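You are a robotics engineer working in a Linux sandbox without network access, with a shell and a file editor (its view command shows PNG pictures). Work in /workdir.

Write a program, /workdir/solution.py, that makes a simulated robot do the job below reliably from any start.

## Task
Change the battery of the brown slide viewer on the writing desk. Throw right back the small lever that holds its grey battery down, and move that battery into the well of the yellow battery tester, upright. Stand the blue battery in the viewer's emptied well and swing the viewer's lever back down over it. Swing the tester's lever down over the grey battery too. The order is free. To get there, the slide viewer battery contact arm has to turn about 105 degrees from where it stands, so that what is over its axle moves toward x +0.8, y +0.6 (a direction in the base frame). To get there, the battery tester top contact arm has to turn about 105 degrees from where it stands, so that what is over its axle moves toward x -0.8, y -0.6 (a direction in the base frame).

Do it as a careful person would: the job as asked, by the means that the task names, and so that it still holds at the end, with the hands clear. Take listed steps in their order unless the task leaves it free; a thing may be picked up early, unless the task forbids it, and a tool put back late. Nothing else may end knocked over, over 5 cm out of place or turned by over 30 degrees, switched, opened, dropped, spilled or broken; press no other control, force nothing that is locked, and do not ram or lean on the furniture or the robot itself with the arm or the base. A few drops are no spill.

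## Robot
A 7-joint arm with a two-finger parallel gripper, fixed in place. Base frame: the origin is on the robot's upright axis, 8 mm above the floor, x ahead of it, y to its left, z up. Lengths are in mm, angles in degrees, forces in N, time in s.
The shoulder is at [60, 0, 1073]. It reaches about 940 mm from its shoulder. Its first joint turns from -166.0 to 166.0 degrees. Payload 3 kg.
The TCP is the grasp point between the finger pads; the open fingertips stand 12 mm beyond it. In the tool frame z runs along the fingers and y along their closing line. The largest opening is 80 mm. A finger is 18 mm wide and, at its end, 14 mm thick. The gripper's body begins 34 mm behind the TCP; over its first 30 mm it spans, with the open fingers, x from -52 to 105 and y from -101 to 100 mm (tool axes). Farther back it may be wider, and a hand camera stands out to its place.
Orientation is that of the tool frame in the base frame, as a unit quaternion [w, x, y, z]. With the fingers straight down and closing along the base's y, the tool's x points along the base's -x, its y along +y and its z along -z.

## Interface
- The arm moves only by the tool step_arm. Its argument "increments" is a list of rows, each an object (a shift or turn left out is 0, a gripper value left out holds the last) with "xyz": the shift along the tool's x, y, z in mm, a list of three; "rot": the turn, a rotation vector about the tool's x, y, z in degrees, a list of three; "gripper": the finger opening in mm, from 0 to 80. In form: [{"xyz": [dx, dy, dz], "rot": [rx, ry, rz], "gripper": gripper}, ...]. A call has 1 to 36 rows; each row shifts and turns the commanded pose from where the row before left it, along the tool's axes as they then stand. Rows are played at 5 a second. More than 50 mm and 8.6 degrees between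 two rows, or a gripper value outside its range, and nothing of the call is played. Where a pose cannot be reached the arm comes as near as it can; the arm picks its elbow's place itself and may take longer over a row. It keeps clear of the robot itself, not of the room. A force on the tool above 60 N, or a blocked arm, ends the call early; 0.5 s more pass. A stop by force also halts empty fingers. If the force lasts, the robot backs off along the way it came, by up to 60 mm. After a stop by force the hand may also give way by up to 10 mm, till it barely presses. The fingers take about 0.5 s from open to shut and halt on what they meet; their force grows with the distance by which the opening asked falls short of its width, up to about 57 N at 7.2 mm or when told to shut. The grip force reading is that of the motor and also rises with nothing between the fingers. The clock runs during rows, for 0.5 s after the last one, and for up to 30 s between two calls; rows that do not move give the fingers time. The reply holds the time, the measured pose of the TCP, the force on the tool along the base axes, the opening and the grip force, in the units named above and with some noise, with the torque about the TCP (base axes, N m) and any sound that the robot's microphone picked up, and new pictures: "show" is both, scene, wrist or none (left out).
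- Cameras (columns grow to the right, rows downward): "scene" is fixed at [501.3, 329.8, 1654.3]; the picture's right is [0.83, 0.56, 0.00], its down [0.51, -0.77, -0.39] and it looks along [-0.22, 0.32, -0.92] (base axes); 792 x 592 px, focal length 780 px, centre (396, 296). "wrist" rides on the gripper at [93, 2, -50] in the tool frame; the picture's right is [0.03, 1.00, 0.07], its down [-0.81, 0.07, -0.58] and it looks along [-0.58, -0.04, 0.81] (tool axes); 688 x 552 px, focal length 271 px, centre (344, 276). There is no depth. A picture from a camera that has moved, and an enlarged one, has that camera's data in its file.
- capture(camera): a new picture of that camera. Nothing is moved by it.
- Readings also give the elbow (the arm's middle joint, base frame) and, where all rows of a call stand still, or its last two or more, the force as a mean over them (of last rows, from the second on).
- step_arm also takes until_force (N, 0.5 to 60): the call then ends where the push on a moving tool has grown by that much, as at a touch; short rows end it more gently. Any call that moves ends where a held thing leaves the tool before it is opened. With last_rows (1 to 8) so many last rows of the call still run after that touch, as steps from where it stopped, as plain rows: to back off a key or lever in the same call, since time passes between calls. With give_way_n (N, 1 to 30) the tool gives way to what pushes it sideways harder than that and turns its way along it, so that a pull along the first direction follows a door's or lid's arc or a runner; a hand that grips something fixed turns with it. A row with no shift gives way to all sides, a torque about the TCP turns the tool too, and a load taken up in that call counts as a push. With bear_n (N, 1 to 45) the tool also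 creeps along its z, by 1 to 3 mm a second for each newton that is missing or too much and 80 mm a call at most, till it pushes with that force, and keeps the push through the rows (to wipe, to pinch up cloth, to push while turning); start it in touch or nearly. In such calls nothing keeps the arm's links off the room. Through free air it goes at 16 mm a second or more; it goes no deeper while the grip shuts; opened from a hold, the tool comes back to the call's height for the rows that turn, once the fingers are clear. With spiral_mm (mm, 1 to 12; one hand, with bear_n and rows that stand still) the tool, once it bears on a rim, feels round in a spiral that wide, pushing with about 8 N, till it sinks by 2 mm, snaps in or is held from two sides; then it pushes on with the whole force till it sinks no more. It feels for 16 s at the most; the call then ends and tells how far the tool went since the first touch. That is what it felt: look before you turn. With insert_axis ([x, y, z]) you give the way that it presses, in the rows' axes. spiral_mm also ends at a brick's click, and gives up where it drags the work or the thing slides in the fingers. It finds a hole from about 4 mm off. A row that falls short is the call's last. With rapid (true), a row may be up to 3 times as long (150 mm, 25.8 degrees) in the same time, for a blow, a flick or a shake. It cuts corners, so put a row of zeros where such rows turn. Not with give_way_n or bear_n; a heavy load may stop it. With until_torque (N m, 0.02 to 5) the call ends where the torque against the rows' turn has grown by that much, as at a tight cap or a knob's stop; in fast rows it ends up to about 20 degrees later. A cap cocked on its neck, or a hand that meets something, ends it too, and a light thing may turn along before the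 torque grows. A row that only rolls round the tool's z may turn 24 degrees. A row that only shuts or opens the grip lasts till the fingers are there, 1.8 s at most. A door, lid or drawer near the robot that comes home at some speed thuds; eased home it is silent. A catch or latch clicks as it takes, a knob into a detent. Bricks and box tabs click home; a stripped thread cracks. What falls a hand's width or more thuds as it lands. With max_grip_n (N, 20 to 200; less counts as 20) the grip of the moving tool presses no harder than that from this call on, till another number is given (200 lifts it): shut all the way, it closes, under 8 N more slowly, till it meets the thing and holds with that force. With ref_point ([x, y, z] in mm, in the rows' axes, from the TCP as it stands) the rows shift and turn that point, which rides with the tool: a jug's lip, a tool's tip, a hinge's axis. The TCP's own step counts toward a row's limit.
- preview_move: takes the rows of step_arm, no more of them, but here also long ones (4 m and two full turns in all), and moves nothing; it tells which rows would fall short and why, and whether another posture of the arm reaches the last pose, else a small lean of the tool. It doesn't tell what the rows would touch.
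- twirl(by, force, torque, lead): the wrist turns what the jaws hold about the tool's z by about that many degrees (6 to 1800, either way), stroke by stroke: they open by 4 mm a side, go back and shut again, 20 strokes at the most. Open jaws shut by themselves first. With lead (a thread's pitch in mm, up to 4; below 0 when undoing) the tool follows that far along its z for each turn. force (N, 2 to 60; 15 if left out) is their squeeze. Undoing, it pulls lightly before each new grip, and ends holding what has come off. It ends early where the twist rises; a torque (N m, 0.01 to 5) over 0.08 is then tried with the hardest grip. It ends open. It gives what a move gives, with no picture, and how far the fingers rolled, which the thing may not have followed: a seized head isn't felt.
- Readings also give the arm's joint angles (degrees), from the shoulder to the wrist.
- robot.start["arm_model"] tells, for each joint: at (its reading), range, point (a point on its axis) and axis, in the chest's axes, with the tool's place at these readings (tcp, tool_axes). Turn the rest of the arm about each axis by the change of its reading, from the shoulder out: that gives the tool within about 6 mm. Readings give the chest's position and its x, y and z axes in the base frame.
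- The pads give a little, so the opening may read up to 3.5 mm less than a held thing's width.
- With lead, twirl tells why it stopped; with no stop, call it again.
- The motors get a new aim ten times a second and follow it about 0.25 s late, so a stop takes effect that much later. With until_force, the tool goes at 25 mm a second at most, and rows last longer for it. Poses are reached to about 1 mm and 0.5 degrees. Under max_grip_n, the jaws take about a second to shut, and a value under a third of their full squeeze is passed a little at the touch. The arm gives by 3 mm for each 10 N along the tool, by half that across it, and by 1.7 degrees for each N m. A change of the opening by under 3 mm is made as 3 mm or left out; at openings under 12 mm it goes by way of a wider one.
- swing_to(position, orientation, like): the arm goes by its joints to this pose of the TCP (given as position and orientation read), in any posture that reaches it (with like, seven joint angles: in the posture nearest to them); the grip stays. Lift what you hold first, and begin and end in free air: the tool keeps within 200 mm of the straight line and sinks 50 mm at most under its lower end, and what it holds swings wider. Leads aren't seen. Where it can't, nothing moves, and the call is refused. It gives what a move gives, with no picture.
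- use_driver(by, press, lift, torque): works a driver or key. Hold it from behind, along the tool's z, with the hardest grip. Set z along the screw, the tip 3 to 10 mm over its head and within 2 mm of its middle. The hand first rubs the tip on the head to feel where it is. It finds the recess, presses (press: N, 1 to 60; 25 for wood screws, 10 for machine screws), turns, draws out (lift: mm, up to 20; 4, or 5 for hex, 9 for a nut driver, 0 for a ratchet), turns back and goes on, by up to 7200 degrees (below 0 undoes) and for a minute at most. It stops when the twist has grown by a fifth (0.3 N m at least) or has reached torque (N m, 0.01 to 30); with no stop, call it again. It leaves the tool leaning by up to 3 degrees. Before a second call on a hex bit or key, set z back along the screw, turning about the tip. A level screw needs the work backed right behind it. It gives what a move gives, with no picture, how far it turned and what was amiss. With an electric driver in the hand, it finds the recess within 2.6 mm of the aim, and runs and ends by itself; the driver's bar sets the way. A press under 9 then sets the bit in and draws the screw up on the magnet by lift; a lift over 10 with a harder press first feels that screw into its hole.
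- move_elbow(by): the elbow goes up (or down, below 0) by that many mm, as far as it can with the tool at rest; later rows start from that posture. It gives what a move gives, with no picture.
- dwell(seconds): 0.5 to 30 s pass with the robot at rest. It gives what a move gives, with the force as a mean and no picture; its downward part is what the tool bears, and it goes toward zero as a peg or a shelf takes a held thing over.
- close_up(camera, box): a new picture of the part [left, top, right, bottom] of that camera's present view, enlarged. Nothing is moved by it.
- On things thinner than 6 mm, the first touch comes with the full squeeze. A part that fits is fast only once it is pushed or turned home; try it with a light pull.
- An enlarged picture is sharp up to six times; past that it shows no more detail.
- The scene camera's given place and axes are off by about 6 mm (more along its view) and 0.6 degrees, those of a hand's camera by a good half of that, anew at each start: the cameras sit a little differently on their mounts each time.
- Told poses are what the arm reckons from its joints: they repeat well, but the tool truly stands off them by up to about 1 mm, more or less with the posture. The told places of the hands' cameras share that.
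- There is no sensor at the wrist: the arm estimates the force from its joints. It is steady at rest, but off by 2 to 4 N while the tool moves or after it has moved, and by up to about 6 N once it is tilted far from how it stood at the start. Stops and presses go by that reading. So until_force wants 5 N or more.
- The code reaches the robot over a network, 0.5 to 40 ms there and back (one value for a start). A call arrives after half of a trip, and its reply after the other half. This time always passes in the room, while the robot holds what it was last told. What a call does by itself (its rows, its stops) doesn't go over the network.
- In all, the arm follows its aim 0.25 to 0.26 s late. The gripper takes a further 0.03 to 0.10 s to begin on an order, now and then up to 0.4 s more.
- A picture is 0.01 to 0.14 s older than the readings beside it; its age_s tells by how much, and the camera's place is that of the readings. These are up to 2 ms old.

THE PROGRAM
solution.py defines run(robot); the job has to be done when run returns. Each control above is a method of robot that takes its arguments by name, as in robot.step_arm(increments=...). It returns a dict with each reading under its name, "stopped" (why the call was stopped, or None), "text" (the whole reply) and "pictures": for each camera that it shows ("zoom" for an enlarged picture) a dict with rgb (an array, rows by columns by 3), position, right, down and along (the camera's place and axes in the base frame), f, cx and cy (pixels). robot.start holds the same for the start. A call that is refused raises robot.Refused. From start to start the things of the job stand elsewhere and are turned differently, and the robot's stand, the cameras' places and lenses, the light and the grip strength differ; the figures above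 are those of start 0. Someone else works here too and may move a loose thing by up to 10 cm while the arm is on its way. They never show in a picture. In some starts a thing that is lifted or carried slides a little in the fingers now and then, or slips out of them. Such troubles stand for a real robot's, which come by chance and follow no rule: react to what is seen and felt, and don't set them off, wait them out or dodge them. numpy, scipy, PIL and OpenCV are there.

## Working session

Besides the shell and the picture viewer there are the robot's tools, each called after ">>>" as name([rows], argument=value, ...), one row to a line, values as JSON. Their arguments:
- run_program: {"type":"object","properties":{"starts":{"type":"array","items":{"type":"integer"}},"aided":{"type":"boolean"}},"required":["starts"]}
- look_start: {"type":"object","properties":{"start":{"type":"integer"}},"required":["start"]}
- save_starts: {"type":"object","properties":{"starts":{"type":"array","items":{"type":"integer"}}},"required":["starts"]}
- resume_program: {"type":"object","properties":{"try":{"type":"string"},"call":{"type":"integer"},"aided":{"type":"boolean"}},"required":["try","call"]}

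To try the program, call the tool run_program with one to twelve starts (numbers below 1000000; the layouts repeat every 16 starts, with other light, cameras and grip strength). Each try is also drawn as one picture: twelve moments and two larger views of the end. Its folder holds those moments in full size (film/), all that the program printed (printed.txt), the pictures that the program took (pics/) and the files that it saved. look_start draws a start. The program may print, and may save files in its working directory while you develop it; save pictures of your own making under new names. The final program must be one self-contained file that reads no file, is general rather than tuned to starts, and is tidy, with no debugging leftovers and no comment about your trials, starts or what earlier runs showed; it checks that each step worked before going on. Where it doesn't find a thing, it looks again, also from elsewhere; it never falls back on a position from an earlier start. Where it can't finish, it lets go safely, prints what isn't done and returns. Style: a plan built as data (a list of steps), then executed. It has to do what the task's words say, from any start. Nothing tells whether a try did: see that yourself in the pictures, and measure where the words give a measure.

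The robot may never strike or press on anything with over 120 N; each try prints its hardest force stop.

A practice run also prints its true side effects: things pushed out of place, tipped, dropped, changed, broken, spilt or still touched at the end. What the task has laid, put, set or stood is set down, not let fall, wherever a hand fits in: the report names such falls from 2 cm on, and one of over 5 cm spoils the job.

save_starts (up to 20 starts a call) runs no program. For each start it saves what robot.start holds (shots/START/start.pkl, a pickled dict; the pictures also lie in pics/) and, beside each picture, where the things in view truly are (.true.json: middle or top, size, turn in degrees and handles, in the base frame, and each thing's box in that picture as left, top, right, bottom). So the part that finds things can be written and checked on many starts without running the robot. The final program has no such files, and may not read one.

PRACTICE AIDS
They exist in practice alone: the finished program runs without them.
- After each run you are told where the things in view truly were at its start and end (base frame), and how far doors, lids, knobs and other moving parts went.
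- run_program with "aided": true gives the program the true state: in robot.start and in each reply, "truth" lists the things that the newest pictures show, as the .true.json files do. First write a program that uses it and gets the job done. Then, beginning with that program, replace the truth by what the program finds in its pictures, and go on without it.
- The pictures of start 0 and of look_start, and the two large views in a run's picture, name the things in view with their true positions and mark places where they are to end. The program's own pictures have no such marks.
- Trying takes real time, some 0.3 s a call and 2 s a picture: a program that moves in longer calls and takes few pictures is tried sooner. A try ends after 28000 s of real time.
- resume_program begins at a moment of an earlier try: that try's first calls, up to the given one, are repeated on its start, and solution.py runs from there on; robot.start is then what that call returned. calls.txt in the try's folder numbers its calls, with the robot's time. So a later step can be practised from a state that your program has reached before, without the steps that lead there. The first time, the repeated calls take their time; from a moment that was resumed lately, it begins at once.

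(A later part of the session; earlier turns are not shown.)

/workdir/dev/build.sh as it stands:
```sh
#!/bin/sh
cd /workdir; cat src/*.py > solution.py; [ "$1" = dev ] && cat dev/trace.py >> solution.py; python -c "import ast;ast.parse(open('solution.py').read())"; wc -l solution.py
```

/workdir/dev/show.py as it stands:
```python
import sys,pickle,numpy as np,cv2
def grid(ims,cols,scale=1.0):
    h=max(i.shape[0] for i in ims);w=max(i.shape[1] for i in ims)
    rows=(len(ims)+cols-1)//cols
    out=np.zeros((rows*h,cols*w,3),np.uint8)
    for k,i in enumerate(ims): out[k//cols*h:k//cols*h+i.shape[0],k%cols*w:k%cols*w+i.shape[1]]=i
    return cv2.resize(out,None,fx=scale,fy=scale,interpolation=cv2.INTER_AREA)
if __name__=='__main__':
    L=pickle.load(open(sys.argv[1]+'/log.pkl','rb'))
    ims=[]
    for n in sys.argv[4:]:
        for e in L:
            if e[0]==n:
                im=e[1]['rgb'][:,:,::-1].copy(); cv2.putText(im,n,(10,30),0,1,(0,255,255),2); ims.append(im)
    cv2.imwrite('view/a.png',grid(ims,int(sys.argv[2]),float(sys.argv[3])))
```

>>> run_program(starts=[36,37,38,39,40,41,42,43,44,45,46,47])

```text
start 36: the program ran to its end; ended at 308 s after 284 calls; force stops 0; side effects: none; picture: runs/018_start36/film.png
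truly, at the start (base frame, mm): slide viewer battery contact arm middle [422.0, 621.0, 828.0], turned to 2.2 degrees (shut 0.0, open 110.0); battery middle [422.0, 622.0, 801.0], turned -36.0 degrees; battery tester well top [495.0, 505.0, 734.0], turned -64.0 degrees; television stand middle [-253.0, 1558.0, 280.0], turned -46.0 degrees; battery tester top contact arm middle [518.0, 516.0, 802.0], turned to 110.0 degrees (shut 0.0, open 110.0); battery middle [221.0, 606.0, 731.0], turned 168.0 degrees; slide viewer battery well top [422.0, 622.0, 777.0], turned -36.0 degrees; slide viewer light button middle [347.0, 582.0, 812.0], slid to -0.0 (shut 0.0, open 3.0)
truly, at the end (base frame, mm): slide viewer battery contact arm middle [428.0, 625.0, 828.0], turned to 2.0 degrees (shut 0.0, open 110.0); battery middle [495.0, 506.0, 757.0], turned -70.0 degrees; battery tester well top [497.0, 505.0, 734.0], turned -64.0 degrees; television stand middle [-253.0, 1558.0, 280.0], turned -46.0 degrees; battery tester top contact arm middle [495.0, 505.0, 784.0], turned to 1.8 degrees (shut 0.0, open 110.0); battery middle [428.0, 626.0, 801.0], turned -178.0 degrees; slide viewer battery well top [429.0, 626.0, 777.0], turned -37.0 degrees; slide viewer light button middle [353.0, 587.0, 812.0], slid to -0.0 (shut 0.0, open 3.0)
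truly, parts that move: slide viewer battery contact arm turns from 0 (shut) to 110 (open) degrees: 2.2 at the start, 0.2 to 110 on the way, 2 at the end; battery tester top contact arm turns from 0 (shut) to 110 (open) degrees: 110 at the start, -0 to 110 on the way, 1.8 at the end; slide viewer light button slides from 0 (shut) to 3 (open) mm: -0 at the start, -0 to -0 on the way, -0 at the end; battery tester test button slides from 0 (shut) to 3 (open) mm: -0 at the start, -0 to -0 on the way, -0 at the end; adding machine zero button slides from 0 (shut) to 3 (open) mm: -0 at the start, -0 to -0 on the way, -0 at the end; adding machine plus button slides from 0 (shut) to 3 (open) mm: -0 at the start, -0 to -0 on the way, -0 at the end; adding machine three button slides from 0 (shut) to 3 (open) mm: -0 at the start, -0 to -0 on the way, -0 at the end; adding machine two button slides from 0 (shut) to 3 (open) mm: -0 at the start, -0 to -0 on the way, -0 at the end
Done.

start 37: the program ran to its end; ended at 369 s after 300 calls; force stops 0; side effects: none; picture: runs/018_start37/film.png
truly, at the start (base frame, mm): slide viewer battery contact arm middle [359.0, 647.0, 833.0], turned to 2.7 degrees (shut 0.0, open 110.0); battery middle [359.0, 648.0, 805.0], turned -54.0 degrees; battery tester well top [448.0, 552.0, 738.0], turned -51.0 degrees; television stand middle [-353.0, 1577.0, 284.0], turned -44.0 degrees; battery tester top contact arm middle [468.0, 568.0, 806.0], turned to 110.0 degrees (shut 0.0, open 110.0); battery middle [233.0, 727.0, 735.0], turned -80.0 degrees; slide viewer battery well top [360.0, 648.0, 781.0], turned -54.0 degrees
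truly, at the end (base frame, mm): slide viewer battery contact arm middle [364.0, 648.0, 832.0], turned to 2.4 degrees (shut 0.0, open 110.0); battery middle [446.0, 551.0, 761.0], turned -52.0 degrees; battery tester well top [447.0, 551.0, 738.0], turned -52.0 degrees; television stand middle [-353.0, 1577.0, 284.0], turned -44.0 degrees; battery tester top contact arm middle [446.0, 550.0, 789.0], turned to 2.6 degrees (shut 0.0, open 110.0); battery middle [364.0, 648.0, 805.0], turned -14.0 degrees; slide viewer battery well top [365.0, 648.0, 781.0], turned -56.0 degrees
truly, parts that move: slide viewer battery contact arm turns from 0 (shut) to 110 (open) degrees: 2.7 at the start, 0.5 to 110 on the way, 2.4 at the end; battery tester top contact arm turns from 0 (shut) to 110 (open) degrees: 110 at the start, 0.5 to 110 on the way, 2.6 at the end; slide viewer light button slides from 0 (shut) to 3 (open) mm: -0 at the start, -0 to -0 on the way, -0 at the end; battery tester test button slides from 0 (shut) to 3 (open) mm: -0 at the start, -0 to -0 on the way, -0 at the end; adding machine plus button slides from 0 (shut) to 3 (open) mm: -0 at the start, -0 to -0 on the way, -0 at the end; adding machine three button slides from 0 (shut) to 3 (open) mm: -0 at the start, -0 to -0 on the way, -0 at the end; adding machine zero button slides from 0 (shut) to 3 (open) mm: -0 at the start, -0 to -0 on the way, -0 at the end; adding machine two button slides from 0 (shut) to 3 (open) mm: -0 at the start, -0 to -0 on the way, -0 at the end
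Done.

start 38: the program ran to its end; ended at 349 s after 311 calls; force stops 0; side effects: none; picture: runs/018_start38/film.png
truly, at the start (base frame, mm): slide viewer battery contact arm middle [442.0, 619.0, 944.0], turned to 2.3 degrees (shut 0.0, open 110.0); battery middle [443.0, 620.0, 913.0], turned -53.0 degrees; battery tester well top [511.0, 489.0, 837.0], turned -60.0 degrees; television stand middle [-283.0, 1722.0, 321.0], turned -49.0 degrees; battery tester top contact arm middle [537.0, 503.0, 915.0], turned to 110.0 degrees (shut 0.0, open 110.0); battery middle [145.0, 665.0, 834.0], turned 3.0 degrees; slide viewer battery well top [443.0, 620.0, 887.0], turned -53.0 degrees; slide viewer light button middle [348.0, 602.0, 926.0], slid to -0.0 (shut 0.0, open 3.0); slide viewer middle [374.0, 621.0, 874.0], turned -53.0 degrees
truly, at the end (base frame, mm): slide viewer battery contact arm middle [451.0, 621.0, 944.0], turned to 2.1 degrees (shut 0.0, open 110.0); battery middle [513.0, 491.0, 863.0], turned -79.0 degrees; battery tester well top [513.0, 491.0, 837.0], turned -60.0 degrees; television stand middle [-283.0, 1722.0, 321.0], turned -49.0 degrees; battery tester top contact arm middle [512.0, 490.0, 895.0], turned to 2.3 degrees (shut 0.0, open 110.0); battery middle [450.0, 621.0, 913.0], turned -45.0 degrees; slide viewer battery well top [453.0, 622.0, 887.0], turned -54.0 degrees; slide viewer light button middle [358.0, 606.0, 926.0], slid to -0.0 (shut 0.0, open 3.0); slide viewer middle [384.0, 624.0, 874.0], turned -54.0 degrees
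truly, parts that move: slide viewer battery contact arm turns from 0 (shut) to 110 (open) degrees: 2.3 at the start, 0.9 to 110 on the way, 2.1 at the end; battery tester top contact arm turns from 0 (shut) to 110 (open) degrees: 110 at the start, 1.1 to 110 on the way, 2.3 at the end; slide viewer light button slides from 0 (shut) to 3 (open) mm: -0 at the start, -0 to -0 on the way, -0 at the end; battery tester test button slides from 0 (shut) to 3 (open) mm: -0 at the start, -0 to -0 on the way, -0 at the end; adding machine plus button slides from 0 (shut) to 3 (open) mm: -0 at the start, -0 to -0 on the way, -0 at the end; adding machine three button slides from 0 (shut) to 3 (open) mm: -0 at the start, -0 to -0 on the way, -0 at the end; adding machine zero button slides from 0 (shut) to 3 (open) mm: -0 at the start, -0 to -0 on the way, -0 at the end; adding machine two button slides from 0 (shut) to 3 (open) mm: -0 at the start, -0 to -0 on the way, -0 at the end
Trying to move the grey battery into the tester: the grey battery slid in the fingers
Done.

start 39: the program ran to its end; ended at 302 s after 278 calls; force stops 0; side effects: none; picture: runs/018_start39/film.png
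truly, at the start (base frame, mm): slide viewer battery contact arm middle [377.0, 654.0, 891.0], turned to 2.3 degrees (shut 0.0, open 110.0); battery middle [378.0, 655.0, 861.0], turned -36.0 degrees; battery tester well top [466.0, 528.0, 789.0], turned -59.0 degrees; television stand middle [-480.0, 1572.0, 301.0], turned -39.0 degrees; battery tester top contact arm middle [490.0, 542.0, 863.0], turned to 110.0 degrees (shut 0.0, open 110.0); battery middle [168.0, 637.0, 786.0], turned -44.0 degrees; slide viewer battery well top [378.0, 655.0, 836.0], turned -36.0 degrees; slide viewer light button middle [297.0, 613.0, 873.0], slid to -0.0 (shut 0.0, open 3.0); slide viewer middle [315.0, 637.0, 824.0], turned -36.0 degrees; battery tester test button middle [409.0, 494.0, 791.0], slid to -0.0 (shut 0.0, open 3.0); battery tester middle [440.0, 512.0, 801.0], turned -59.0 degrees; adding machine zero button middle [368.0, 754.0, 803.0], slid to -0.0 (shut 0.0, open 3.0)
truly, at the end (base frame, mm): slide viewer battery contact arm middle [384.0, 659.0, 891.0], turned to 1.9 degrees (shut 0.0, open 110.0); battery middle [465.0, 528.0, 814.0], turned -59.0 degrees; battery tester well top [467.0, 529.0, 789.0], turned -59.0 degrees; television stand middle [-480.0, 1572.0, 301.0], turned -39.0 degrees; battery tester top contact arm middle [466.0, 529.0, 844.0], turned to 1.9 degrees (shut 0.0, open 110.0); battery middle [384.0, 658.0, 861.0], turned -34.0 degrees; slide viewer battery well top [384.0, 660.0, 836.0], turned -36.0 degrees; slide viewer light button middle [304.0, 618.0, 873.0], slid to -0.0 (shut 0.0, open 3.0); slide viewer middle [322.0, 642.0, 824.0], turned -36.0 degrees; battery tester test button middle [410.0, 495.0, 791.0], slid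 to -0.0 (shut 0.0, open 3.0); battery tester middle [440.0, 514.0, 801.0], turned -59.0 degrees; adding machine zero button middle [368.0, 754.0, 803.0], slid to -0.0 (shut 0.0, open 3.0)
truly, parts that move: slide viewer battery contact arm turns from 0 (shut) to 110 (open) degrees: 2.3 at the start, 0.8 to 110 on the way, 1.9 at the end; battery tester top contact arm turns from 0 (shut) to 110 (open) degrees: 110 at the start, 0.8 to 110 on the way, 1.9 at the end; slide viewer light button slides from 0 (shut) to 3 (open) mm: -0 at the start, -0 to -0 on the way, -0 at the end; battery tester test button slides from 0 (shut) to 3 (open) mm: -0 at the start, -0 to -0 on the way, -0 at the end; adding machine zero button slides from 0 (shut) to 3 (open) mm: -0 at the start, -0 to -0 on the way, -0 at the end; adding machine plus button slides from 0 (shut) to 3 (open) mm: -0 at the start, -0 to -0 on the way, -0 at the end; adding machine three button slides from 0 (shut) to 3 (open) mm: -0 at the start, -0 to -0 on the way, -0 at the end; adding machine two button slides from 0 (shut) to 3 (open) mm: -0 at the start, -0 to -0 on the way, -0 at the end
Done.

start 40: the program ran to its end; ended at 315 s after 280 calls; force stops 0; side effects: none; picture: runs/018_start40/film.png
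truly, at the start (base frame, mm): slide viewer battery contact arm middle [484.0, 631.0, 827.0], turned to 1.7 degrees (shut 0.0, open 110.0); battery middle [485.0, 632.0, 799.0], turned -40.0 degrees; battery tester well top [557.0, 500.0, 732.0], turned -59.0 degrees; television stand middle [-207.0, 1567.0, 278.0], turned -46.0 degrees; battery tester top contact arm middle [580.0, 513.0, 801.0], turned to 110.0 degrees (shut 0.0, open 110.0); battery middle [355.0, 700.0, 729.0], turned 149.0 degrees; slide viewer battery well top [485.0, 632.0, 776.0], turned -40.0 degrees; battery tester test button middle [505.0, 469.0, 734.0], slid to -0.0 (shut 0.0, open 3.0); battery tester middle [533.0, 485.0, 743.0], turned -59.0 degrees
truly, at the end (base frame, mm): slide viewer battery contact arm middle [492.0, 637.0, 827.0], turned to 1.6 degrees (shut 0.0, open 110.0); battery middle [560.0, 501.0, 755.0], turned -72.0 degrees; battery tester well top [562.0, 502.0, 732.0], turned -60.0 degrees; television stand middle [-207.0, 1567.0, 278.0], turned -46.0 degrees; battery tester top contact arm middle [561.0, 501.0, 783.0], turned to 1.4 degrees (shut 0.0, open 110.0); battery middle [493.0, 639.0, 799.0], turned -147.0 degrees; slide viewer battery well top [493.0, 638.0, 776.0], turned -41.0 degrees; battery tester test button middle [509.0, 471.0, 734.0], slid to -0.0 (shut 0.0, open 3.0); battery tester middle [537.0, 487.0, 743.0], turned -60.0 degrees
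truly, parts that move: slide viewer battery contact arm turns from 0 (shut) to 110 (open) degrees: 1.7 at the start, 0.6 to 110 on the way, 1.6 at the end; battery tester top contact arm turns from 0 (shut) to 110 (open) degrees: 110 at the start, 0.7 to 110 on the way, 1.4 at the end; battery tester test button slides from 0 (shut) to 3 (open) mm: -0 at the start, -0 to -0 on the way, -0 at the end; slide viewer light button slides from 0 (shut) to 3 (open) mm: -0 at the start, -0 to -0 on the way, -0 at the end; adding machine zero button slides from 0 (shut) to 3 (open) mm: -0 at the start, -0 to -0 on the way, -0 at the end; adding machine three button slides from 0 (shut) to 3 (open) mm: -0 at the start, -0 to -0 on the way, -0 at the end; adding machine plus button slides from 0 (shut) to 3 (open) mm: -0 at the start, -0 to -0 on the way, -0 at the end; adding machine two button slides from 0 (shut) to 3 (open) mm: -0 at the start, -0 to -0 on the way, -0 at the end
Done.

start 41: the program ran to its end; ended at 359 s after 304 calls; force stops 0; side effects: none; picture: runs/018_start41/film.png
truly, at the start (base frame, mm): slide viewer battery contact arm middle [438.0, 589.0, 970.0], turned to 2.4 degrees (shut 0.0, open 110.0); battery middle [439.0, 590.0, 938.0], turned -50.0 degrees; battery tester well top [518.0, 455.0, 860.0], turned -45.0 degrees; battery tester top contact arm middle [539.0, 476.0, 940.0], turned to 110.0 degrees (shut 0.0, open 110.0); battery middle [272.0, 658.0, 857.0], turned -66.0 degrees; slide viewer battery well top [439.0, 590.0, 911.0], turned -50.0 degrees; slide viewer light button middle [344.0, 566.0, 951.0], slid to -0.0 (shut 0.0, open 3.0); slide viewer middle [369.0, 587.0, 898.0], turned -50.0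 degrees; battery tester test button middle [468.0, 405.0, 863.0], slid to -0.0 (shut 0.0, open 3.0); adding machine zero button middle [448.0, 692.0, 876.0], slid to -0.0 (shut 0.0, open 3.0); photo slide middle [321.0, 746.0, 832.0], turned -42.0 degrees
truly, at the end (base frame, mm): slide viewer battery contact arm middle [440.0, 590.0, 970.0], turned to 2.0 degrees (shut 0.0, open 110.0); battery middle [516.0, 453.0, 888.0], turned -45.0 degrees; battery tester well top [517.0, 455.0, 860.0], turned -45.0 degrees; battery tester top contact arm middle [516.0, 454.0, 919.0], turned to 2.1 degrees (shut 0.0, open 110.0); battery middle [439.0, 589.0, 938.0], turned -9.0 degrees; slide viewer battery well top [441.0, 591.0, 911.0], turned -50.0 degrees; slide viewer light button middle [346.0, 567.0, 951.0], slid to -0.0 (shut 0.0, open 3.0); slide viewer middle [371.0, 588.0, 898.0], turned -50.0 degrees; battery tester test button middle [467.0, 404.0, 863.0], slid to -0.0 (shut 0.0, open 3.0); adding machine zero button middle [448.0, 692.0, 876.0], slid to -0.0 (shut 0.0, open 3.0); photo slide middle [321.0, 746.0, 832.0], turned -42.0 degrees; battery tester middle [494.0, 431.0, 873.0], turned -45.0 degrees
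truly, parts that move: slide viewer battery contact arm turns from 0 (shut) to 110 (open) degrees: 2.4 at the start, 0.8 to 110 on the way, 2 at the end; battery tester top contact arm turns from 0 (shut) to 110 (open) degrees: 110 at the start, 0.8 to 110 on the way, 2.1 at the end; slide viewer light button slides from 0 (shut) to 3 (open) mm: -0 at the start, -0 to -0 on the way, -0 at the end; battery tester test button slides from 0 (shut) to 3 (open) mm: -0 at the start, -0 to -0 on the way, -0 at the end; adding machine zero button slides from 0 (shut) to 3 (open) mm: -0 at the start, -0 to -0 on the way, -0 at the end; adding machine plus button slides from 0 (shut) to 3 (open) mm: -0 at the start, -0 to -0 on the way, -0 at the end; adding machine three button slides from 0 (shut) to 3 (open) mm: -0 at the start, -0 to -0 on the way, -0 at the end; adding machine minus button slides from 0 (shut) to 3 (open) mm: -0 at the start, -0 to -0 on the way, -0 at the end
Done.

start 42: the program ran to its end; ended at 304 s after 278 calls; force stops 0; side effects: none; picture: runs/018_start42/film.png
truly, at the start (base frame, mm): slide viewer battery contact arm middle [451.0, 666.0, 869.0], turned to 2.2 degrees (shut 0.0, open 110.0); battery middle [452.0, 667.0, 840.0], turned -44.0 degrees; battery tester well top [546.0, 535.0, 770.0], turned -60.0 degrees; television stand middle [-278.0, 1624.0, 296.0], turned -44.0 degrees; battery tester top contact arm middle [569.0, 549.0, 842.0], turned to 110.0 degrees (shut 0.0, open 110.0); battery middle [264.0, 663.0, 767.0], turned 103.0 degrees; slide viewer battery well top [452.0, 667.0, 816.0], turned -44.0 degrees
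truly, at the end (base frame, mm): slide viewer battery contact arm middle [453.0, 671.0, 869.0], turned to 1.9 degrees (shut 0.0, open 110.0); battery middle [547.0, 534.0, 794.0], turned -79.0 degrees; battery tester well top [546.0, 534.0, 770.0], turned -60.0 degrees; television stand middle [-278.0, 1624.0, 296.0], turned -44.0 degrees; battery tester top contact arm middle [544.0, 533.0, 823.0], turned to 2.2 degrees (shut 0.0, open 110.0); battery middle [453.0, 672.0, 840.0], turned 119.0 degrees; slide viewer battery well top [454.0, 672.0, 816.0], turned -44.0 degrees
truly, parts that move: slide viewer battery contact arm turns from 0 (shut) to 110 (open) degrees: 2.2 at the start, 0.6 to 110 on the way, 1.9 at the end; battery tester top contact arm turns from 0 (shut) to 110 (open) degrees: 110 at the start, 0.5 to 110 on the way, 2.2 at the end; slide viewer light button slides from 0 (shut) to 3 (open) mm: -0 at the start, -0 to -0 on the way, -0 at the end; battery tester test button slides from 0 (shut) to 3 (open) mm: -0 at the start, -0 to -0 on the way, -0 at the end; adding machine zero button slides from 0 (shut) to 3 (open) mm: -0 at the start, -0 to -0 on the way, -0 at the end; adding machine plus button slides from 0 (shut) to 3 (open) mm: -0 at the start, -0 to -0 on the way, -0 at the end; adding machine three button slides from 0 (shut) to 3 (open) mm: -0 at the start, -0 to -0 on the way, -0 at the end; adding machine minus button slides from 0 (shut) to 3 (open) mm: -0 at the start, -0 to -0 on the way, -0 at the end
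Done.

start 43: the program ran to its end; ended at 326 s after 291 calls; force stops 0; side effects: none; picture: runs/018_start43/film.png
truly, at the start (base frame, mm): slide viewer battery contact arm middle [395.0, 611.0, 918.0], turned to 2.6 degrees (shut 0.0, open 110.0); battery middle [395.0, 612.0, 887.0], turned -36.0 degrees; battery tester well top [480.0, 497.0, 813.0], turned -34.0 degrees; battery tester top contact arm middle [496.0, 521.0, 889.0], turned to 110.0 degrees (shut 0.0, open 110.0); battery middle [174.0, 614.0, 810.0], turned -36.0 degrees; slide viewer battery well top [396.0, 612.0, 862.0], turned -36.0 degrees
truly, at the end (base frame, mm): slide viewer battery contact arm middle [403.0, 615.0, 918.0], turned to 2.2 degrees (shut 0.0, open 110.0); battery middle [479.0, 496.0, 839.0], turned -35.0 degrees; battery tester well top [480.0, 499.0, 813.0], turned -35.0 degrees; battery tester top contact arm middle [479.0, 498.0, 869.0], turned to 1.7 degrees (shut 0.0, open 110.0); battery middle [402.0, 616.0, 887.0], turned -20.0 degrees; slide viewer battery well top [404.0, 616.0, 862.0], turned -37.0 degrees
truly, parts that move: slide viewer battery contact arm turns from 0 (shut) to 110 (open) degrees: 2.6 at the start, 0.4 to 110 on the way, 2.2 at the end; battery tester top contact arm turns from 0 (shut) to 110 (open) degrees: 110 at the start, 0.3 to 110 on the way, 1.7 at the end; battery tester test button slides from 0 (shut) to 3 (open) mm: -0 at the start, -0 to -0 on the way, -0 at the end; slide viewer light button slides from 0 (shut) to 3 (open) mm: -0 at the start, -0 to -0 on the way, -0 at the end; adding machine plus button slides from 0 (shut) to 3 (open) mm: -0 at the start, -0 to -0 on the way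, -0 at the end; adding machine three button slides from 0 (shut) to 3 (open) mm: -0 at the start, -0 to -0 on the way, -0 at the end; adding machine zero button slides from 0 (shut) to 3 (open) mm: -0 at the start, -0 to -0 on the way, -0 at the end; adding machine two button slides from 0 (shut) to 3 (open) mm: -0 at the start, -0 to -0 on the way, -0 at the end
Done.

start 44: the program ran to its end; ended at 302 s after 277 calls; force stops 0; side effects: none; picture: runs/018_start44/film.png
truly, at the start (base frame, mm): slide viewer battery contact arm middle [466.0, 658.0, 838.0], turned to 2.4 degrees (shut 0.0, open 110.0); battery middle [467.0, 659.0, 810.0], turned -49.0 degrees; battery tester well top [541.0, 562.0, 742.0], turned -33.0 degrees; television stand middle [-249.0, 1598.0, 280.0], turned -44.0 degrees; battery tester top contact arm middle [555.0, 584.0, 811.0], turned to 110.0 degrees (shut 0.0, open 110.0); battery middle [263.0, 680.0, 739.0], turned -148.0 degrees; slide viewer battery well top [467.0, 659.0, 786.0], turned -49.0 degrees; slide viewer light button middle [383.0, 636.0, 821.0], slid to -0.0 (shut 0.0, open 3.0); slide viewer middle [405.0, 655.0, 775.0], turned -49.0 degrees
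truly, at the end (base frame, mm): slide viewer battery contact arm middle [471.0, 657.0, 838.0], turned to 1.9 degrees (shut 0.0, open 110.0); battery middle [543.0, 561.0, 765.0], turned -40.0 degrees; battery tester well top [545.0, 562.0, 742.0], turned -33.0 degrees; television stand middle [-249.0, 1598.0, 280.0], turned -44.0 degrees; battery tester top contact arm middle [545.0, 561.0, 793.0], turned to 2.1 degrees (shut 0.0, open 110.0); battery middle [471.0, 656.0, 810.0], turned -144.0 degrees; slide viewer battery well top [472.0, 657.0, 786.0], turned -49.0 degrees; slide viewer light button middle [389.0, 636.0, 821.0], slid to -0.0 (shut 0.0, open 3.0); slide viewer middle [410.0, 654.0, 775.0], turned -49.0 degrees
truly, parts that move: slide viewer battery contact arm turns from 0 (shut) to 110 (open) degrees: 2.4 at the start, 0.5 to 110 on the way, 1.9 at the end; battery tester top contact arm turns from 0 (shut) to 110 (open) degrees: 110 at the start, 1.1 to 110 on the way, 2.1 at the end; slide viewer light button slides from 0 (shut) to 3 (open) mm: -0 at the start, -0 to -0 on the way, -0 at the end; battery tester test button slides from 0 (shut) to 3 (open) mm: -0 at the start, -0 to -0 on the way, -0 at the end; adding machine zero button slides from 0 (shut) to 3 (open) mm: -0 at the start, -0 to -0 on the way, -0 at the end; adding machine one button slides from 0 (shut) to 3 (open) mm: -0 at the start, -0 to -0 on the way, -0 at the end; adding machine two button slides from 0 (shut) to 3 (open) mm: -0 at the start, -0 to -0 on the way, -0 at the end; adding machine three button slides from 0 (shut) to 3 (open) mm: -0 at the start, -0 to -0 on the way, -0 at the end
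Done.

start 45: the program ran to its end; ended at 494 s after 425 calls; force stops 1, the hardest at 68 N; side effects: none; picture: runs/018_start45/film.png
truly, at the start (base frame, mm): slide viewer battery contact arm middle [442.0, 570.0, 818.0], turned to 2.0 degrees (shut 0.0, open 110.0); battery middle [443.0, 570.0, 791.0], turned -50.0 degrees; battery tester well top [515.0, 449.0, 724.0], turned -66.0 degrees; battery tester top contact arm middle [538.0, 460.0, 792.0], turned to 110.0 degrees (shut 0.0, open 110.0); battery middle [235.0, 593.0, 721.0], turned 114.0 degrees; slide viewer battery well top [443.0, 570.0, 767.0], turned -50.0 degrees; battery tester test button middle [459.0, 424.0, 726.0], slid to -0.0 (shut 0.0, open 3.0); battery tester middle [489.0, 438.0, 734.0], turned -66.0 degrees; ink pad middle [707.0, 305.0, 705.0], turned -49.0 degrees
truly, at the end (base frame, mm): slide viewer battery contact arm middle [452.0, 568.0, 818.0], turned to 1.6 degrees (shut 0.0, open 110.0); battery middle [514.0, 450.0, 747.0], turned -79.0 degrees; battery tester well top [515.0, 449.0, 724.0], turned -66.0 degrees; battery tester top contact arm middle [514.0, 448.0, 775.0], turned to 2.0 degrees (shut 0.0, open 110.0); battery middle [451.0, 569.0, 791.0], turned 1.0 degrees; slide viewer battery well top [453.0, 569.0, 767.0], turned -55.0 degrees; battery tester test button middle [459.0, 424.0, 726.0], slid to -0.0 (shut 0.0, open 3.0); battery tester middle [489.0, 438.0, 734.0], turned -66.0 degrees; ink pad middle [707.0, 305.0, 705.0], turned -49.0 degrees
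truly, parts that move: slide viewer battery contact arm turns from 0 (shut) to 110 (open) degrees: 2 at the start, 0.1 to 110 on the way, 1.6 at the end; battery tester top contact arm turns from 0 (shut) to 110 (open) degrees: 110 at the start, 0.8 to 110 on the way, 2 at the end; battery tester test button slides from 0 (shut) to 3 (open) mm: -0 at the start, -0 to -0 on the way, -0 at the end; slide viewer light button slides from 0 (shut) to 3 (open) mm: -0 at the start, -0 to -0 on the way, -0 at the end; adding machine plus button slides from 0 (shut) to 3 (open) mm: -0 at the start, -0 to -0 on the way, -0 at the end; adding machine three button slides from 0 (shut) to 3 (open) mm: -0 at the start, -0 to -0 on the way, -0 at the end; adding machine minus button slides from 0 (shut) to 3 (open) mm: -0 at the start, -0 to -0 on the way, -0 at the end; adding machine zero button slides from 0 (shut) to 3 (open) mm: -0 at the start, -0 to -0 on the way, -0 at the end
Trying to stand the blue battery in the viewer: the arm stopped: stopped in row 4: the held thing left the tool; the commanded pose is now the measured one
Trying to stand the blue battery in the viewer: the arm stopped: stopped in row 5: the force on the tool passed its limit at 68 N (the readings are from after the stop); the commanded pose is now the measured one
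Trying to stand the blue battery in the viewer: the blue battery is not where it was
Trying to stand the blue battery in the viewer: the arm stopped: stopped in row 5: the held thing left the tool; the commanded pose is now the measured one
Done.

start 46: the program ran to its end; ended at 316 s after 278 calls; force stops 0; side effects: none; picture: runs/018_start46/film.png
truly, at the start (base frame, mm): slide viewer battery contact arm middle [351.0, 653.0, 930.0], turned to 2.3 degrees (shut 0.0, open 110.0); battery middle [352.0, 654.0, 899.0], turned -49.0 degrees; battery tester well top [449.0, 519.0, 823.0], turned -41.0 degrees; television stand middle [-493.0, 1632.0, 315.0], turned -41.0 degrees; battery tester top contact arm middle [468.0, 541.0, 900.0], turned to 110.0 degrees (shut 0.0, open 110.0); battery middle [159.0, 787.0, 821.0], turned 168.0 degrees; slide viewer battery well top [353.0, 654.0, 872.0], turned -49.0 degrees; slide viewer light button middle [260.0, 630.0, 911.0], slid to -0.0 (shut 0.0, open 3.0); slide viewer middle [284.0, 651.0, 860.0], turned -49.0 degrees; battery tester test button middle [404.0, 468.0, 826.0], slid to -0.0 (shut 0.0, open 3.0); battery tester middle [428.0, 495.0, 835.0], turned -41.0 degrees
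truly, at the end (base frame, mm): slide viewer battery contact arm middle [355.0, 653.0, 929.0], turned to 2.1 degrees (shut 0.0, open 110.0); battery middle [449.0, 520.0, 850.0], turned -58.0 degrees; battery tester well top [449.0, 520.0, 823.0], turned -40.0 degrees; television stand middle [-493.0, 1632.0, 315.0], turned -41.0 degrees; battery tester top contact arm middle [448.0, 519.0, 881.0], turned to 2.4 degrees (shut 0.0, open 110.0); battery middle [356.0, 652.0, 899.0], turned -153.0 degrees; slide viewer battery well top [357.0, 654.0, 872.0], turned -49.0 degrees; slide viewer light button middle [265.0, 629.0, 911.0], slid to -0.0 (shut 0.0, open 3.0); slide viewer middle [288.0, 650.0, 860.0], turned -49.0 degrees; battery tester test button middle [405.0, 468.0, 826.0], slid to -0.0 (shut 0.0, open 3.0); battery tester middle [428.0, 495.0, 835.0], turned -40.0 degrees
truly, parts that move: slide viewer battery contact arm turns from 0 (shut) to 110 (open) degrees: 2.3 at the start, 1.1 to 110 on the way, 2.1 at the end; battery tester top contact arm turns from 0 (shut) to 110 (open) degrees: 110 at the start, 1.1 to 110 on the way, 2.4 at the end; slide viewer light button slides from 0 (shut) to 3 (open) mm: -0 at the start, -0 to -0 on the way, -0 at the end; battery tester test button slides from 0 (shut) to 3 (open) mm: -0 at the start, -0 to -0 on the way, -0 at the end; adding machine zero button slides from 0 (shut) to 3 (open) mm: -0 at the start, -0 to -0 on the way, -0 at the end; adding machine plus button slides from 0 (shut) to 3 (open) mm: -0 at the start, -0 to -0 on the way, -0 at the end; adding machine three button slides from 0 (shut) to 3 (open) mm: -0 at the start, -0 to -0 on the way, -0 at the end; adding machine two button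 slides from 0 (shut) to 3 (open) mm: -0 at the start, -0 to -0 on the way, -0 at the end
Done.

start 47: the program ran to its end; ended at 300 s after 280 calls; force stops 0; side effects: none; picture: runs/018_start47/film.png
truly, at the start (base frame, mm): slide viewer battery contact arm middle [505.0, 554.0, 907.0], turned to 2.1 degrees (shut 0.0, open 110.0); battery middle [507.0, 555.0, 877.0], turned -57.0 degrees; battery tester well top [587.0, 425.0, 803.0], turned -62.0 degrees; television stand middle [-145.0, 1663.0, 303.0], turned -51.0 degrees; battery tester top contact arm middle [612.0, 439.0, 879.0], turned to 110.0 degrees (shut 0.0, open 110.0); battery middle [341.0, 706.0, 800.0], turned 168.0 degrees; slide viewer battery well top [507.0, 555.0, 851.0], turned -57.0 degrees; slide viewer light button middle [414.0, 544.0, 889.0], slid to -0.0 (shut 0.0, open 3.0); slide viewer middle [440.0, 561.0, 839.0], turned -57.0 degrees; battery tester test button middle [527.0, 394.0, 805.0], slid to -0.0 (shut 0.0, open 3.0); battery tester middle [559.0, 411.0, 815.0], turned -62.0 degrees
truly, at the end (base frame, mm): slide viewer battery contact arm middle [515.0, 558.0, 907.0], turned to 2.1 degrees (shut 0.0, open 110.0); battery middle [589.0, 428.0, 829.0], turned -75.0 degrees; battery tester well top [591.0, 428.0, 803.0], turned -63.0 degrees; television stand middle [-145.0, 1663.0, 303.0], turned -51.0 degrees; battery tester top contact arm middle [589.0, 428.0, 859.0], turned to 1.9 degrees (shut 0.0, open 110.0); battery middle [516.0, 561.0, 877.0], turned -167.0 degrees; slide viewer battery well top [516.0, 559.0, 851.0], turned -58.0 degrees; slide viewer light button middle [423.0, 549.0, 889.0], slid to -0.0 (shut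 0.0, open 3.0); slide viewer middle [450.0, 566.0, 839.0], turned -58.0 degrees; battery tester test button middle [530.0, 397.0, 805.0], slid to -0.0 (shut 0.0, open 3.0); battery tester middle [563.0, 414.0, 815.0], turned -63.0 degrees
truly, parts that move: slide viewer battery contact arm turns from 0 (shut) to 110 (open) degrees: 2.1 at the start, 0.6 to 110 on the way, 2.1 at the end; battery tester top contact arm turns from 0 (shut) to 110 (open) degrees: 110 at the start, 1 to 110 on the way, 1.9 at the end; slide viewer light button slides from 0 (shut) to 3 (open) mm: -0 at the start, -0 to -0 on the way, -0 at the end; battery tester test button slides from 0 (shut) to 3 (open) mm: -0 at the start, -0 to -0 on the way, -0 at the end; adding machine zero button slides from 0 (shut) to 3 (open) mm: -0 at the start, -0 to -0 on the way, -0 at the end; adding machine three button slides from 0 (shut) to 3 (open) mm: -0 at the start, -0 to -0 on the way, -0 at the end; adding machine plus button slides from 0 (shut) to 3 (open) mm: -0 at the start, -0 to -0 on the way, -0 at the end; adding machine two button slides from 0 (shut) to 3 (open) mm: -0 at the start, -0 to -0 on the way, -0 at the end
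Done.
```

```bash
cd /workdir && ls runs/018_start45 runs/018_start45/film; wc -l runs/018_start45/calls.txt; grep -n -i "stop" runs/018_start45/calls.txt | cut -c1-250; sed -n 135,215p runs/018_start45/calls.txt | cut -c1-200
```

```text
runs/018_start45:
calls.txt
film
film.png
pics
printed.txt
solution.py

runs/018_start45/film:
00_0s.png
01_42s.png
02_65s.png
03_82s.png
04_107s.png
05_135s.png
06_176s.png
07_225s.png
08_280s.png
09_327s.png
10_405s.png
11_494s.png
425 runs/018_start45/calls.txt
135 165.7 s step_arm
136 166.7 s dwell
137 166.7 s capture
138 167.8 s step_arm
139 168.9 s dwell
140 168.9 s capture
141 172.4 s step_arm
142 173.4 s dwell
143 173.5 s close_up
144 175.6 s step_arm
145 176.6 s dwell
146 176.6 s close_up
147 179.3 s step_arm
148 180.3 s dwell
149 180.4 s close_up
150 181.6 s step_arm
151 182.9 s step_arm
152 183.9 s dwell
153 184.0 s close_up
154 186.2 s step_arm
155 187.5 s step_arm
156 188.5 s dwell
157 189.4 s step_arm
158 190.6 s step_arm
159 191.6 s dwell
160 191.7 s close_up
161 192.8 s step_arm
162 193.8 s dwell
163 193.9 s close_up
164 196.5 s step_arm
165 197.5 s dwell
166 197.6 s close_up
167 198.7 s step_arm
168 199.7 s dwell
169 199.8 s close_up
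170 201.3 s step_arm
171 202.3 s dwell
172 202.3 s capture
173 203.5 s step_arm
174 204.5 s dwell
175 204.5 s capture
176 206.8 s step_arm
177 207.8 s dwell
178 207.8 s close_up
179 209.0 s step_arm
180 210.0 s dwell
181 210.0 s close_up
182 213.0 s step_arm
183 214.0 s dwell
184 214.1 s capture
185 215.2 s step_arm
186 216.2 s dwell
187 216.3 s capture
188 225.0 s step_arm
189 226.0 s dwell
190 226.0 s close_up
191 228.3 s step_arm
192 229.3 s dwell
193 230.6 s step_arm
194 234.0 s step_arm
195 235.0 s dwell
196 235.0 s close_up
197 236.2 s step_arm
198 237.2 s dwell
199 237.2 s close_up
200 240.6 s step_arm
201 241.7 s dwell
202 241.7 s close_up
203 243.6 s step_arm
204 244.6 s dwell
205 244.7 s close_up
206 249.4 s step_arm
207 250.4 s dwell
208 250.4 s capture
209 251.6 s step_arm
210 252.6 s dwell
211 252.6 s capture
212 262.1 s step_arm
213 263.1 s dwell
214 263.1 s close_up
215 264.6 s dwell
```

View /workdir/runs/018_start45/film.png

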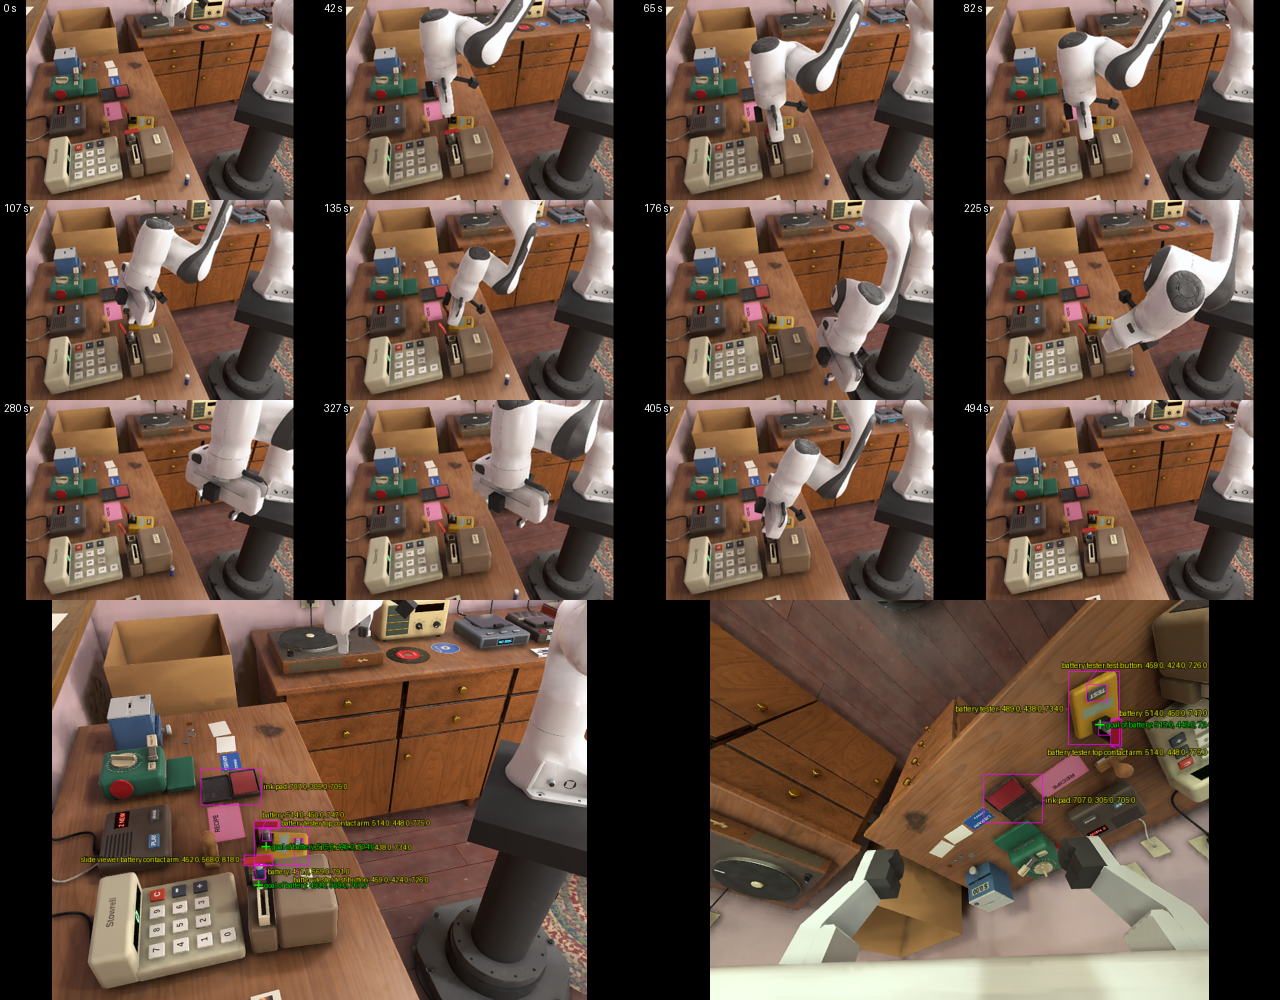

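```bash
cd /workdir && cp solution.py dev/sol_018.py && cat dev/trace.py dev/replay.py && sh dev/build.sh dev
```

```text
# ---- dev tracing
import pickle as _pk, time as _tm, traceback as _tb, sys as _sys
np.set_printoptions(precision=1,suppress=True,linewidth=200)
class _Rec:
    def __init__(s,r): s.r=r; s.start=r.start; s.Refused=r.Refused; s.log=[]; s.K={}; s.note('start',{},r.start)
    def note(s,n,k,o):
        oo=dict(o); oo['pictures']={c:dict(p,rgb=cv2.imencode('.png',p['rgb'])[1]) for c,p in (o.get('pictures') or {}).items()}
        s.log.append((n,k,oo)); t=o.get('truth')
        if t and o.get('pictures'):
            T=t['things'] if isinstance(t,dict) else t
            s.K.update({x['name']:x for x in T}); s.K['bs']=[x for x in T if x['name']=='battery']
        if n=='step_arm':
            extra=[l for l in o['text'].split('\n') if 'sound' in l or 'hear' in l or 'short' in l]
            if o['stopped'] or extra or norm(np.array(o['contact_force']))>5 or 'max_grip_n' in k: print('    call',len(s.log)-1,'t',o['t'],o['position'],'F',o['contact_force'],'w',o['grip_width'],o['finger_force'],'q4',o['joint angles'][3],(o['stopped'] or '')[:50],extra)
    def __getattr__(s,n):
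        def f(**k):
            o=getattr(s.r,n)(**k); s.note(n,k,o); return o
        return f
_run=run; _refit=refit; _R=[]; _FITS=[]
def refit(model,guess,spreads,views,blockers):
    f=_refit(model,guess,spreads,views,blockers); K=_R[0].K; e=''
    try:
        if isinstance(model,DeviceModel):
            l,w=(K['slide viewer battery contact arm'],K['slide viewer battery well']) if model is VIEWER else (K['battery tester top contact arm'],K['battery tester well'])
            e=np.r_[(f.state[:3]-w['top'])@turn(Z*f.state[3]),wrap(f.state[3]-w['yaw']-90),f.state[5]-l['now']]
        else:
            c=f.state[:3]+unit(f.state[3:6])*25.15*f.state[6]; b=min(K['bs'],key=lambda b:norm(c-b['centre']))
            e=np.r_[(c-b['centre'])@turn(Z*yaw_of(views[0].axes[:,2])),b['tilt']]
    except Exception: pass
    dev=isinstance(model,DeviceModel); st=f.state
    print(' ',len(_FITS),_sys._getframe(1).f_code.co_name.replace('<genexpr>','confirm'),('V' if model is VIEWER else 'T') if dev else 'B','q%.2f'%f.quality,st[:3],('yaw %.1f k %.3f ang %.1f'%tuple(st[3:])) if dev else 'tilt %.1f'%np.degrees(np.arccos(unit(st[3:6])[2])),'moved %.1f'%norm(st[:3]-guess[:3]),'err',e)
    _FITS.append((model,f,views if getattr(_R[0].r,'offline',0) is True else None,list(blockers),np.array(guess)))
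    return f
def _wrap(n):
    g=globals()[n]
    def f(*a,**k):
        r=g(*a,**k)
        if n=='plan_grip':
            P=r.pose; h=a[1].pinched(P); se=plan_seating(a[0],a[1],h,a[2],-1)
            print('  grip yaw %.0f pitch %.0f open %.0f'%(yaw_of(P.R[:,1])-90,np.degrees(np.arcsin(-P.R[2,0])),r.opening),'hold',h[:3],'room %.1f'%room_from_above(a[0],P,a[1],r.opening),'crowded'*a[0].crowded(P,r.opening),'seat %.1f'%se[0],se[1] and round(se[1]-a[2].yaw))
        if n=='plan_stroke': print('  stroke to %.0f pitch %.0f'%(r[0],np.degrees(np.arcsin(-r[1][0].R[2,0]))))
        return r
    globals()[n]=f
_wrap('plan_grip');_wrap('plan_stroke')
_th=Workplace.track_hold
def track_hold(s):
    global best_fit
    _bf=best_fit; Q=[]; h0=s.hold.copy()
    def bf(f): r=_bf(f); Q.append(round(r.quality,2)); return r
    best_fit=bf
    try: _th(s)
    finally:
        best_fit=_bf; b=s.held; e=''
        try:
            t=min(_R[0].K['bs'],key=lambda t:norm(b.middle-t['centre'])); e=np.r_[(b.middle-t['centre'])@turn(Z*(yaw_of(s.arm.pose.R[:,1])-90)),t['tilt']]
        except Exception: pass
        print('  0 hold H q%.2f'%max(Q,default=0),np.array(Q)*100,b.foot,'tilt %.1f'%np.degrees(np.arccos(b.up[2])),'change',(s.hold-h0)[:3],'err',e)
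Workplace.track_hold=track_hold
_ch=Workplace.chart
def chart(s,near):
    r=_ch(s,near); print('  chart clutter',len(s.clutter),'bare',len(r))
    im=np.zeros((600,600,3),np.uint8); px=lambda p:(int(300-(p[1]-near[1])),int(300-(p[0]-near[0])))
    for p in r: cv2.circle(im,px(p),2,(0,255,0),-1)
    for so in s.solids():
        for p in so.points: cv2.circle(im,px(p),1,(255,255,255),-1)
    for p in sorted(s.clutter,key=lambda p:p[2]): cv2.circle(im,px(p),1,(int(max(0,255-2.5*(p[2]-s.desk))),60,int(min(255,2.5*(p[2]-s.desk)))),-1)
    cv2.imwrite('chart%d.png'%len(_R[0].log),im); return r
Workplace.chart=chart
_perform=perform
def perform(place,step,troubles):
    print('STEP',step.text,'call',len(_R[0].log)-1); _R.append(place); return _perform(place,step,troubles)
def run(robot):
    r=_Rec(robot); _R[:]=[r]; t0=_tm.time()
    try: _run(r)
    except Exception: print(_tb.format_exc())
    finally:
        print('calls',len(r.log),'pics',sum(bool(o['pictures']) for _,_,o in r.log),'real',round(_tm.time()-t0),'cpu',round(_tm.process_time()),'t',[o['t'] for _,_,o in r.log if 't' in o][-1])
        if getattr(robot,'offline',0) is not True: _pk.dump(r.log,open('rec.pkl','wb')); print(' \n'*1500)
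import sys,pickle,glob,io,contextlib; sys.path.insert(0,'dev')
from show import grid
exec(''.join(open(f).read() for f in sorted(glob.glob(__import__('os').environ.get('SRC','src')+'/*.py')))+open('dev/trace.py').read())
class End(BaseException): pass
def dec(o): return dict(o,pictures={c:dict(p,rgb=cv2.imdecode(p['rgb'],1)) for c,p in o['pictures'].items()})
class Fake:
    offline=True
    class Refused(Exception): pass
    def __init__(s,d,upto=10**9): s.L=pickle.load(open(d+'/rec.pkl','rb')); s.i=0; s.start=dec(s.L[0][2]); s.upto=upto
    def __getattr__(s,n):
        def f(**k):
            same=lambda a,b:a==b or {a,b}=={'capture','close_up'}
            if s.i+1>=min(len(s.L),s.upto+1): raise End
            if not same(s.L[s.i+1][0],n): print('diverged at',s.i+1,n,s.L[s.i+1][0]); raise End
            s.i+=1; return dec(s.L[s.i][2])
        return f
def draw(model,state,v,win=.7,blockers=(),txt=''):
    im=v.rgb[:,:,::-1].copy(); l=outline(model,state,v,blockers); m=match(model,state,v,win,blockers)
    for a in v.project(l.points): cv2.circle(im,tuple(np.int32(a*16)),30,(255,255,0),-1,cv2.LINE_AA,4)
    for a in v.project(v.eye+m.rays*100): cv2.circle(im,tuple(np.int32(a*16)),22,(255,0,255),-1,cv2.LINE_AA,4)
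    cv2.putText(im,txt,(10,30),0,.9,(0,255,255),2)
    return im
def replay(d,upto=10**9):
    _FITS.clear()
    try: run(Fake(d,upto))
    except End: pass
1446 solution.py
```

>>> run_program(starts=[45], aided=true)

```text
start 45: the program ran to its end; ended at 316 s after 284 calls; force stops 0; side effects: none; picture: runs/019_start45/film.png
truly, at the start (base frame, mm): slide viewer battery contact arm middle [442.0, 570.0, 818.0], turned to 2.0 degrees (shut 0.0, open 110.0); battery middle [443.0, 570.0, 791.0], turned -50.0 degrees; battery tester well top [515.0, 449.0, 724.0], turned -66.0 degrees; battery tester top contact arm middle [538.0, 460.0, 792.0], turned to 110.0 degrees (shut 0.0, open 110.0); battery middle [235.0, 593.0, 721.0], turned 114.0 degrees; slide viewer battery well top [443.0, 570.0, 767.0], turned -50.0 degrees; battery tester test button middle [459.0, 424.0, 726.0], slid to -0.0 (shut 0.0, open 3.0); battery tester middle [489.0, 438.0, 734.0], turned -66.0 degrees; ink pad middle [707.0, 305.0, 705.0], turned -49.0 degrees
truly, at the end (base frame, mm): slide viewer battery contact arm middle [447.0, 572.0, 818.0], turned to 1.7 degrees (shut 0.0, open 110.0); battery middle [511.0, 448.0, 747.0], turned -80.0 degrees; battery tester well top [512.0, 448.0, 724.0], turned -65.0 degrees; battery tester top contact arm middle [511.0, 448.0, 775.0], turned to 2.1 degrees (shut 0.0, open 110.0); battery middle [449.0, 573.0, 791.0], turned 111.0 degrees; slide viewer battery well top [448.0, 572.0, 767.0], turned -50.0 degrees; battery tester test button middle [456.0, 423.0, 726.0], slid to -0.0 (shut 0.0, open 3.0); battery tester middle [486.0, 436.0, 734.0], turned -65.0 degrees; ink pad middle [707.0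, 305.0, 705.0], turned -49.0 degrees
truly, parts that move: slide viewer battery contact arm turns from 0 (shut) to 110 (open) degrees: 2 at the start, 0.5 to 110 on the way, 1.7 at the end; battery tester top contact arm turns from 0 (shut) to 110 (open) degrees: 110 at the start, 0.4 to 110 on the way, 2.1 at the end; battery tester test button slides from 0 (shut) to 3 (open) mm: -0 at the start, -0 to -0 on the way, -0 at the end; slide viewer light button slides from 0 (shut) to 3 (open) mm: -0 at the start, -0 to -0 on the way, -0 at the end; adding machine plus button slides from 0 (shut) to 3 (open) mm: -0 at the start, -0 to -0 on the way, -0 at the end; adding machine three button slides from 0 (shut) to 3 (open) mm: -0 at the start, -0 to -0 on the way, -0 at the end; adding machine minus button slides from 0 (shut) to 3 (open) mm: -0 at the start, -0 to -0 on the way, -0 at the end; adding machine zero button slides from 0 (shut) to 3 (open) mm: -0 at the start, -0 to -0 on the way, -0 at the end
```

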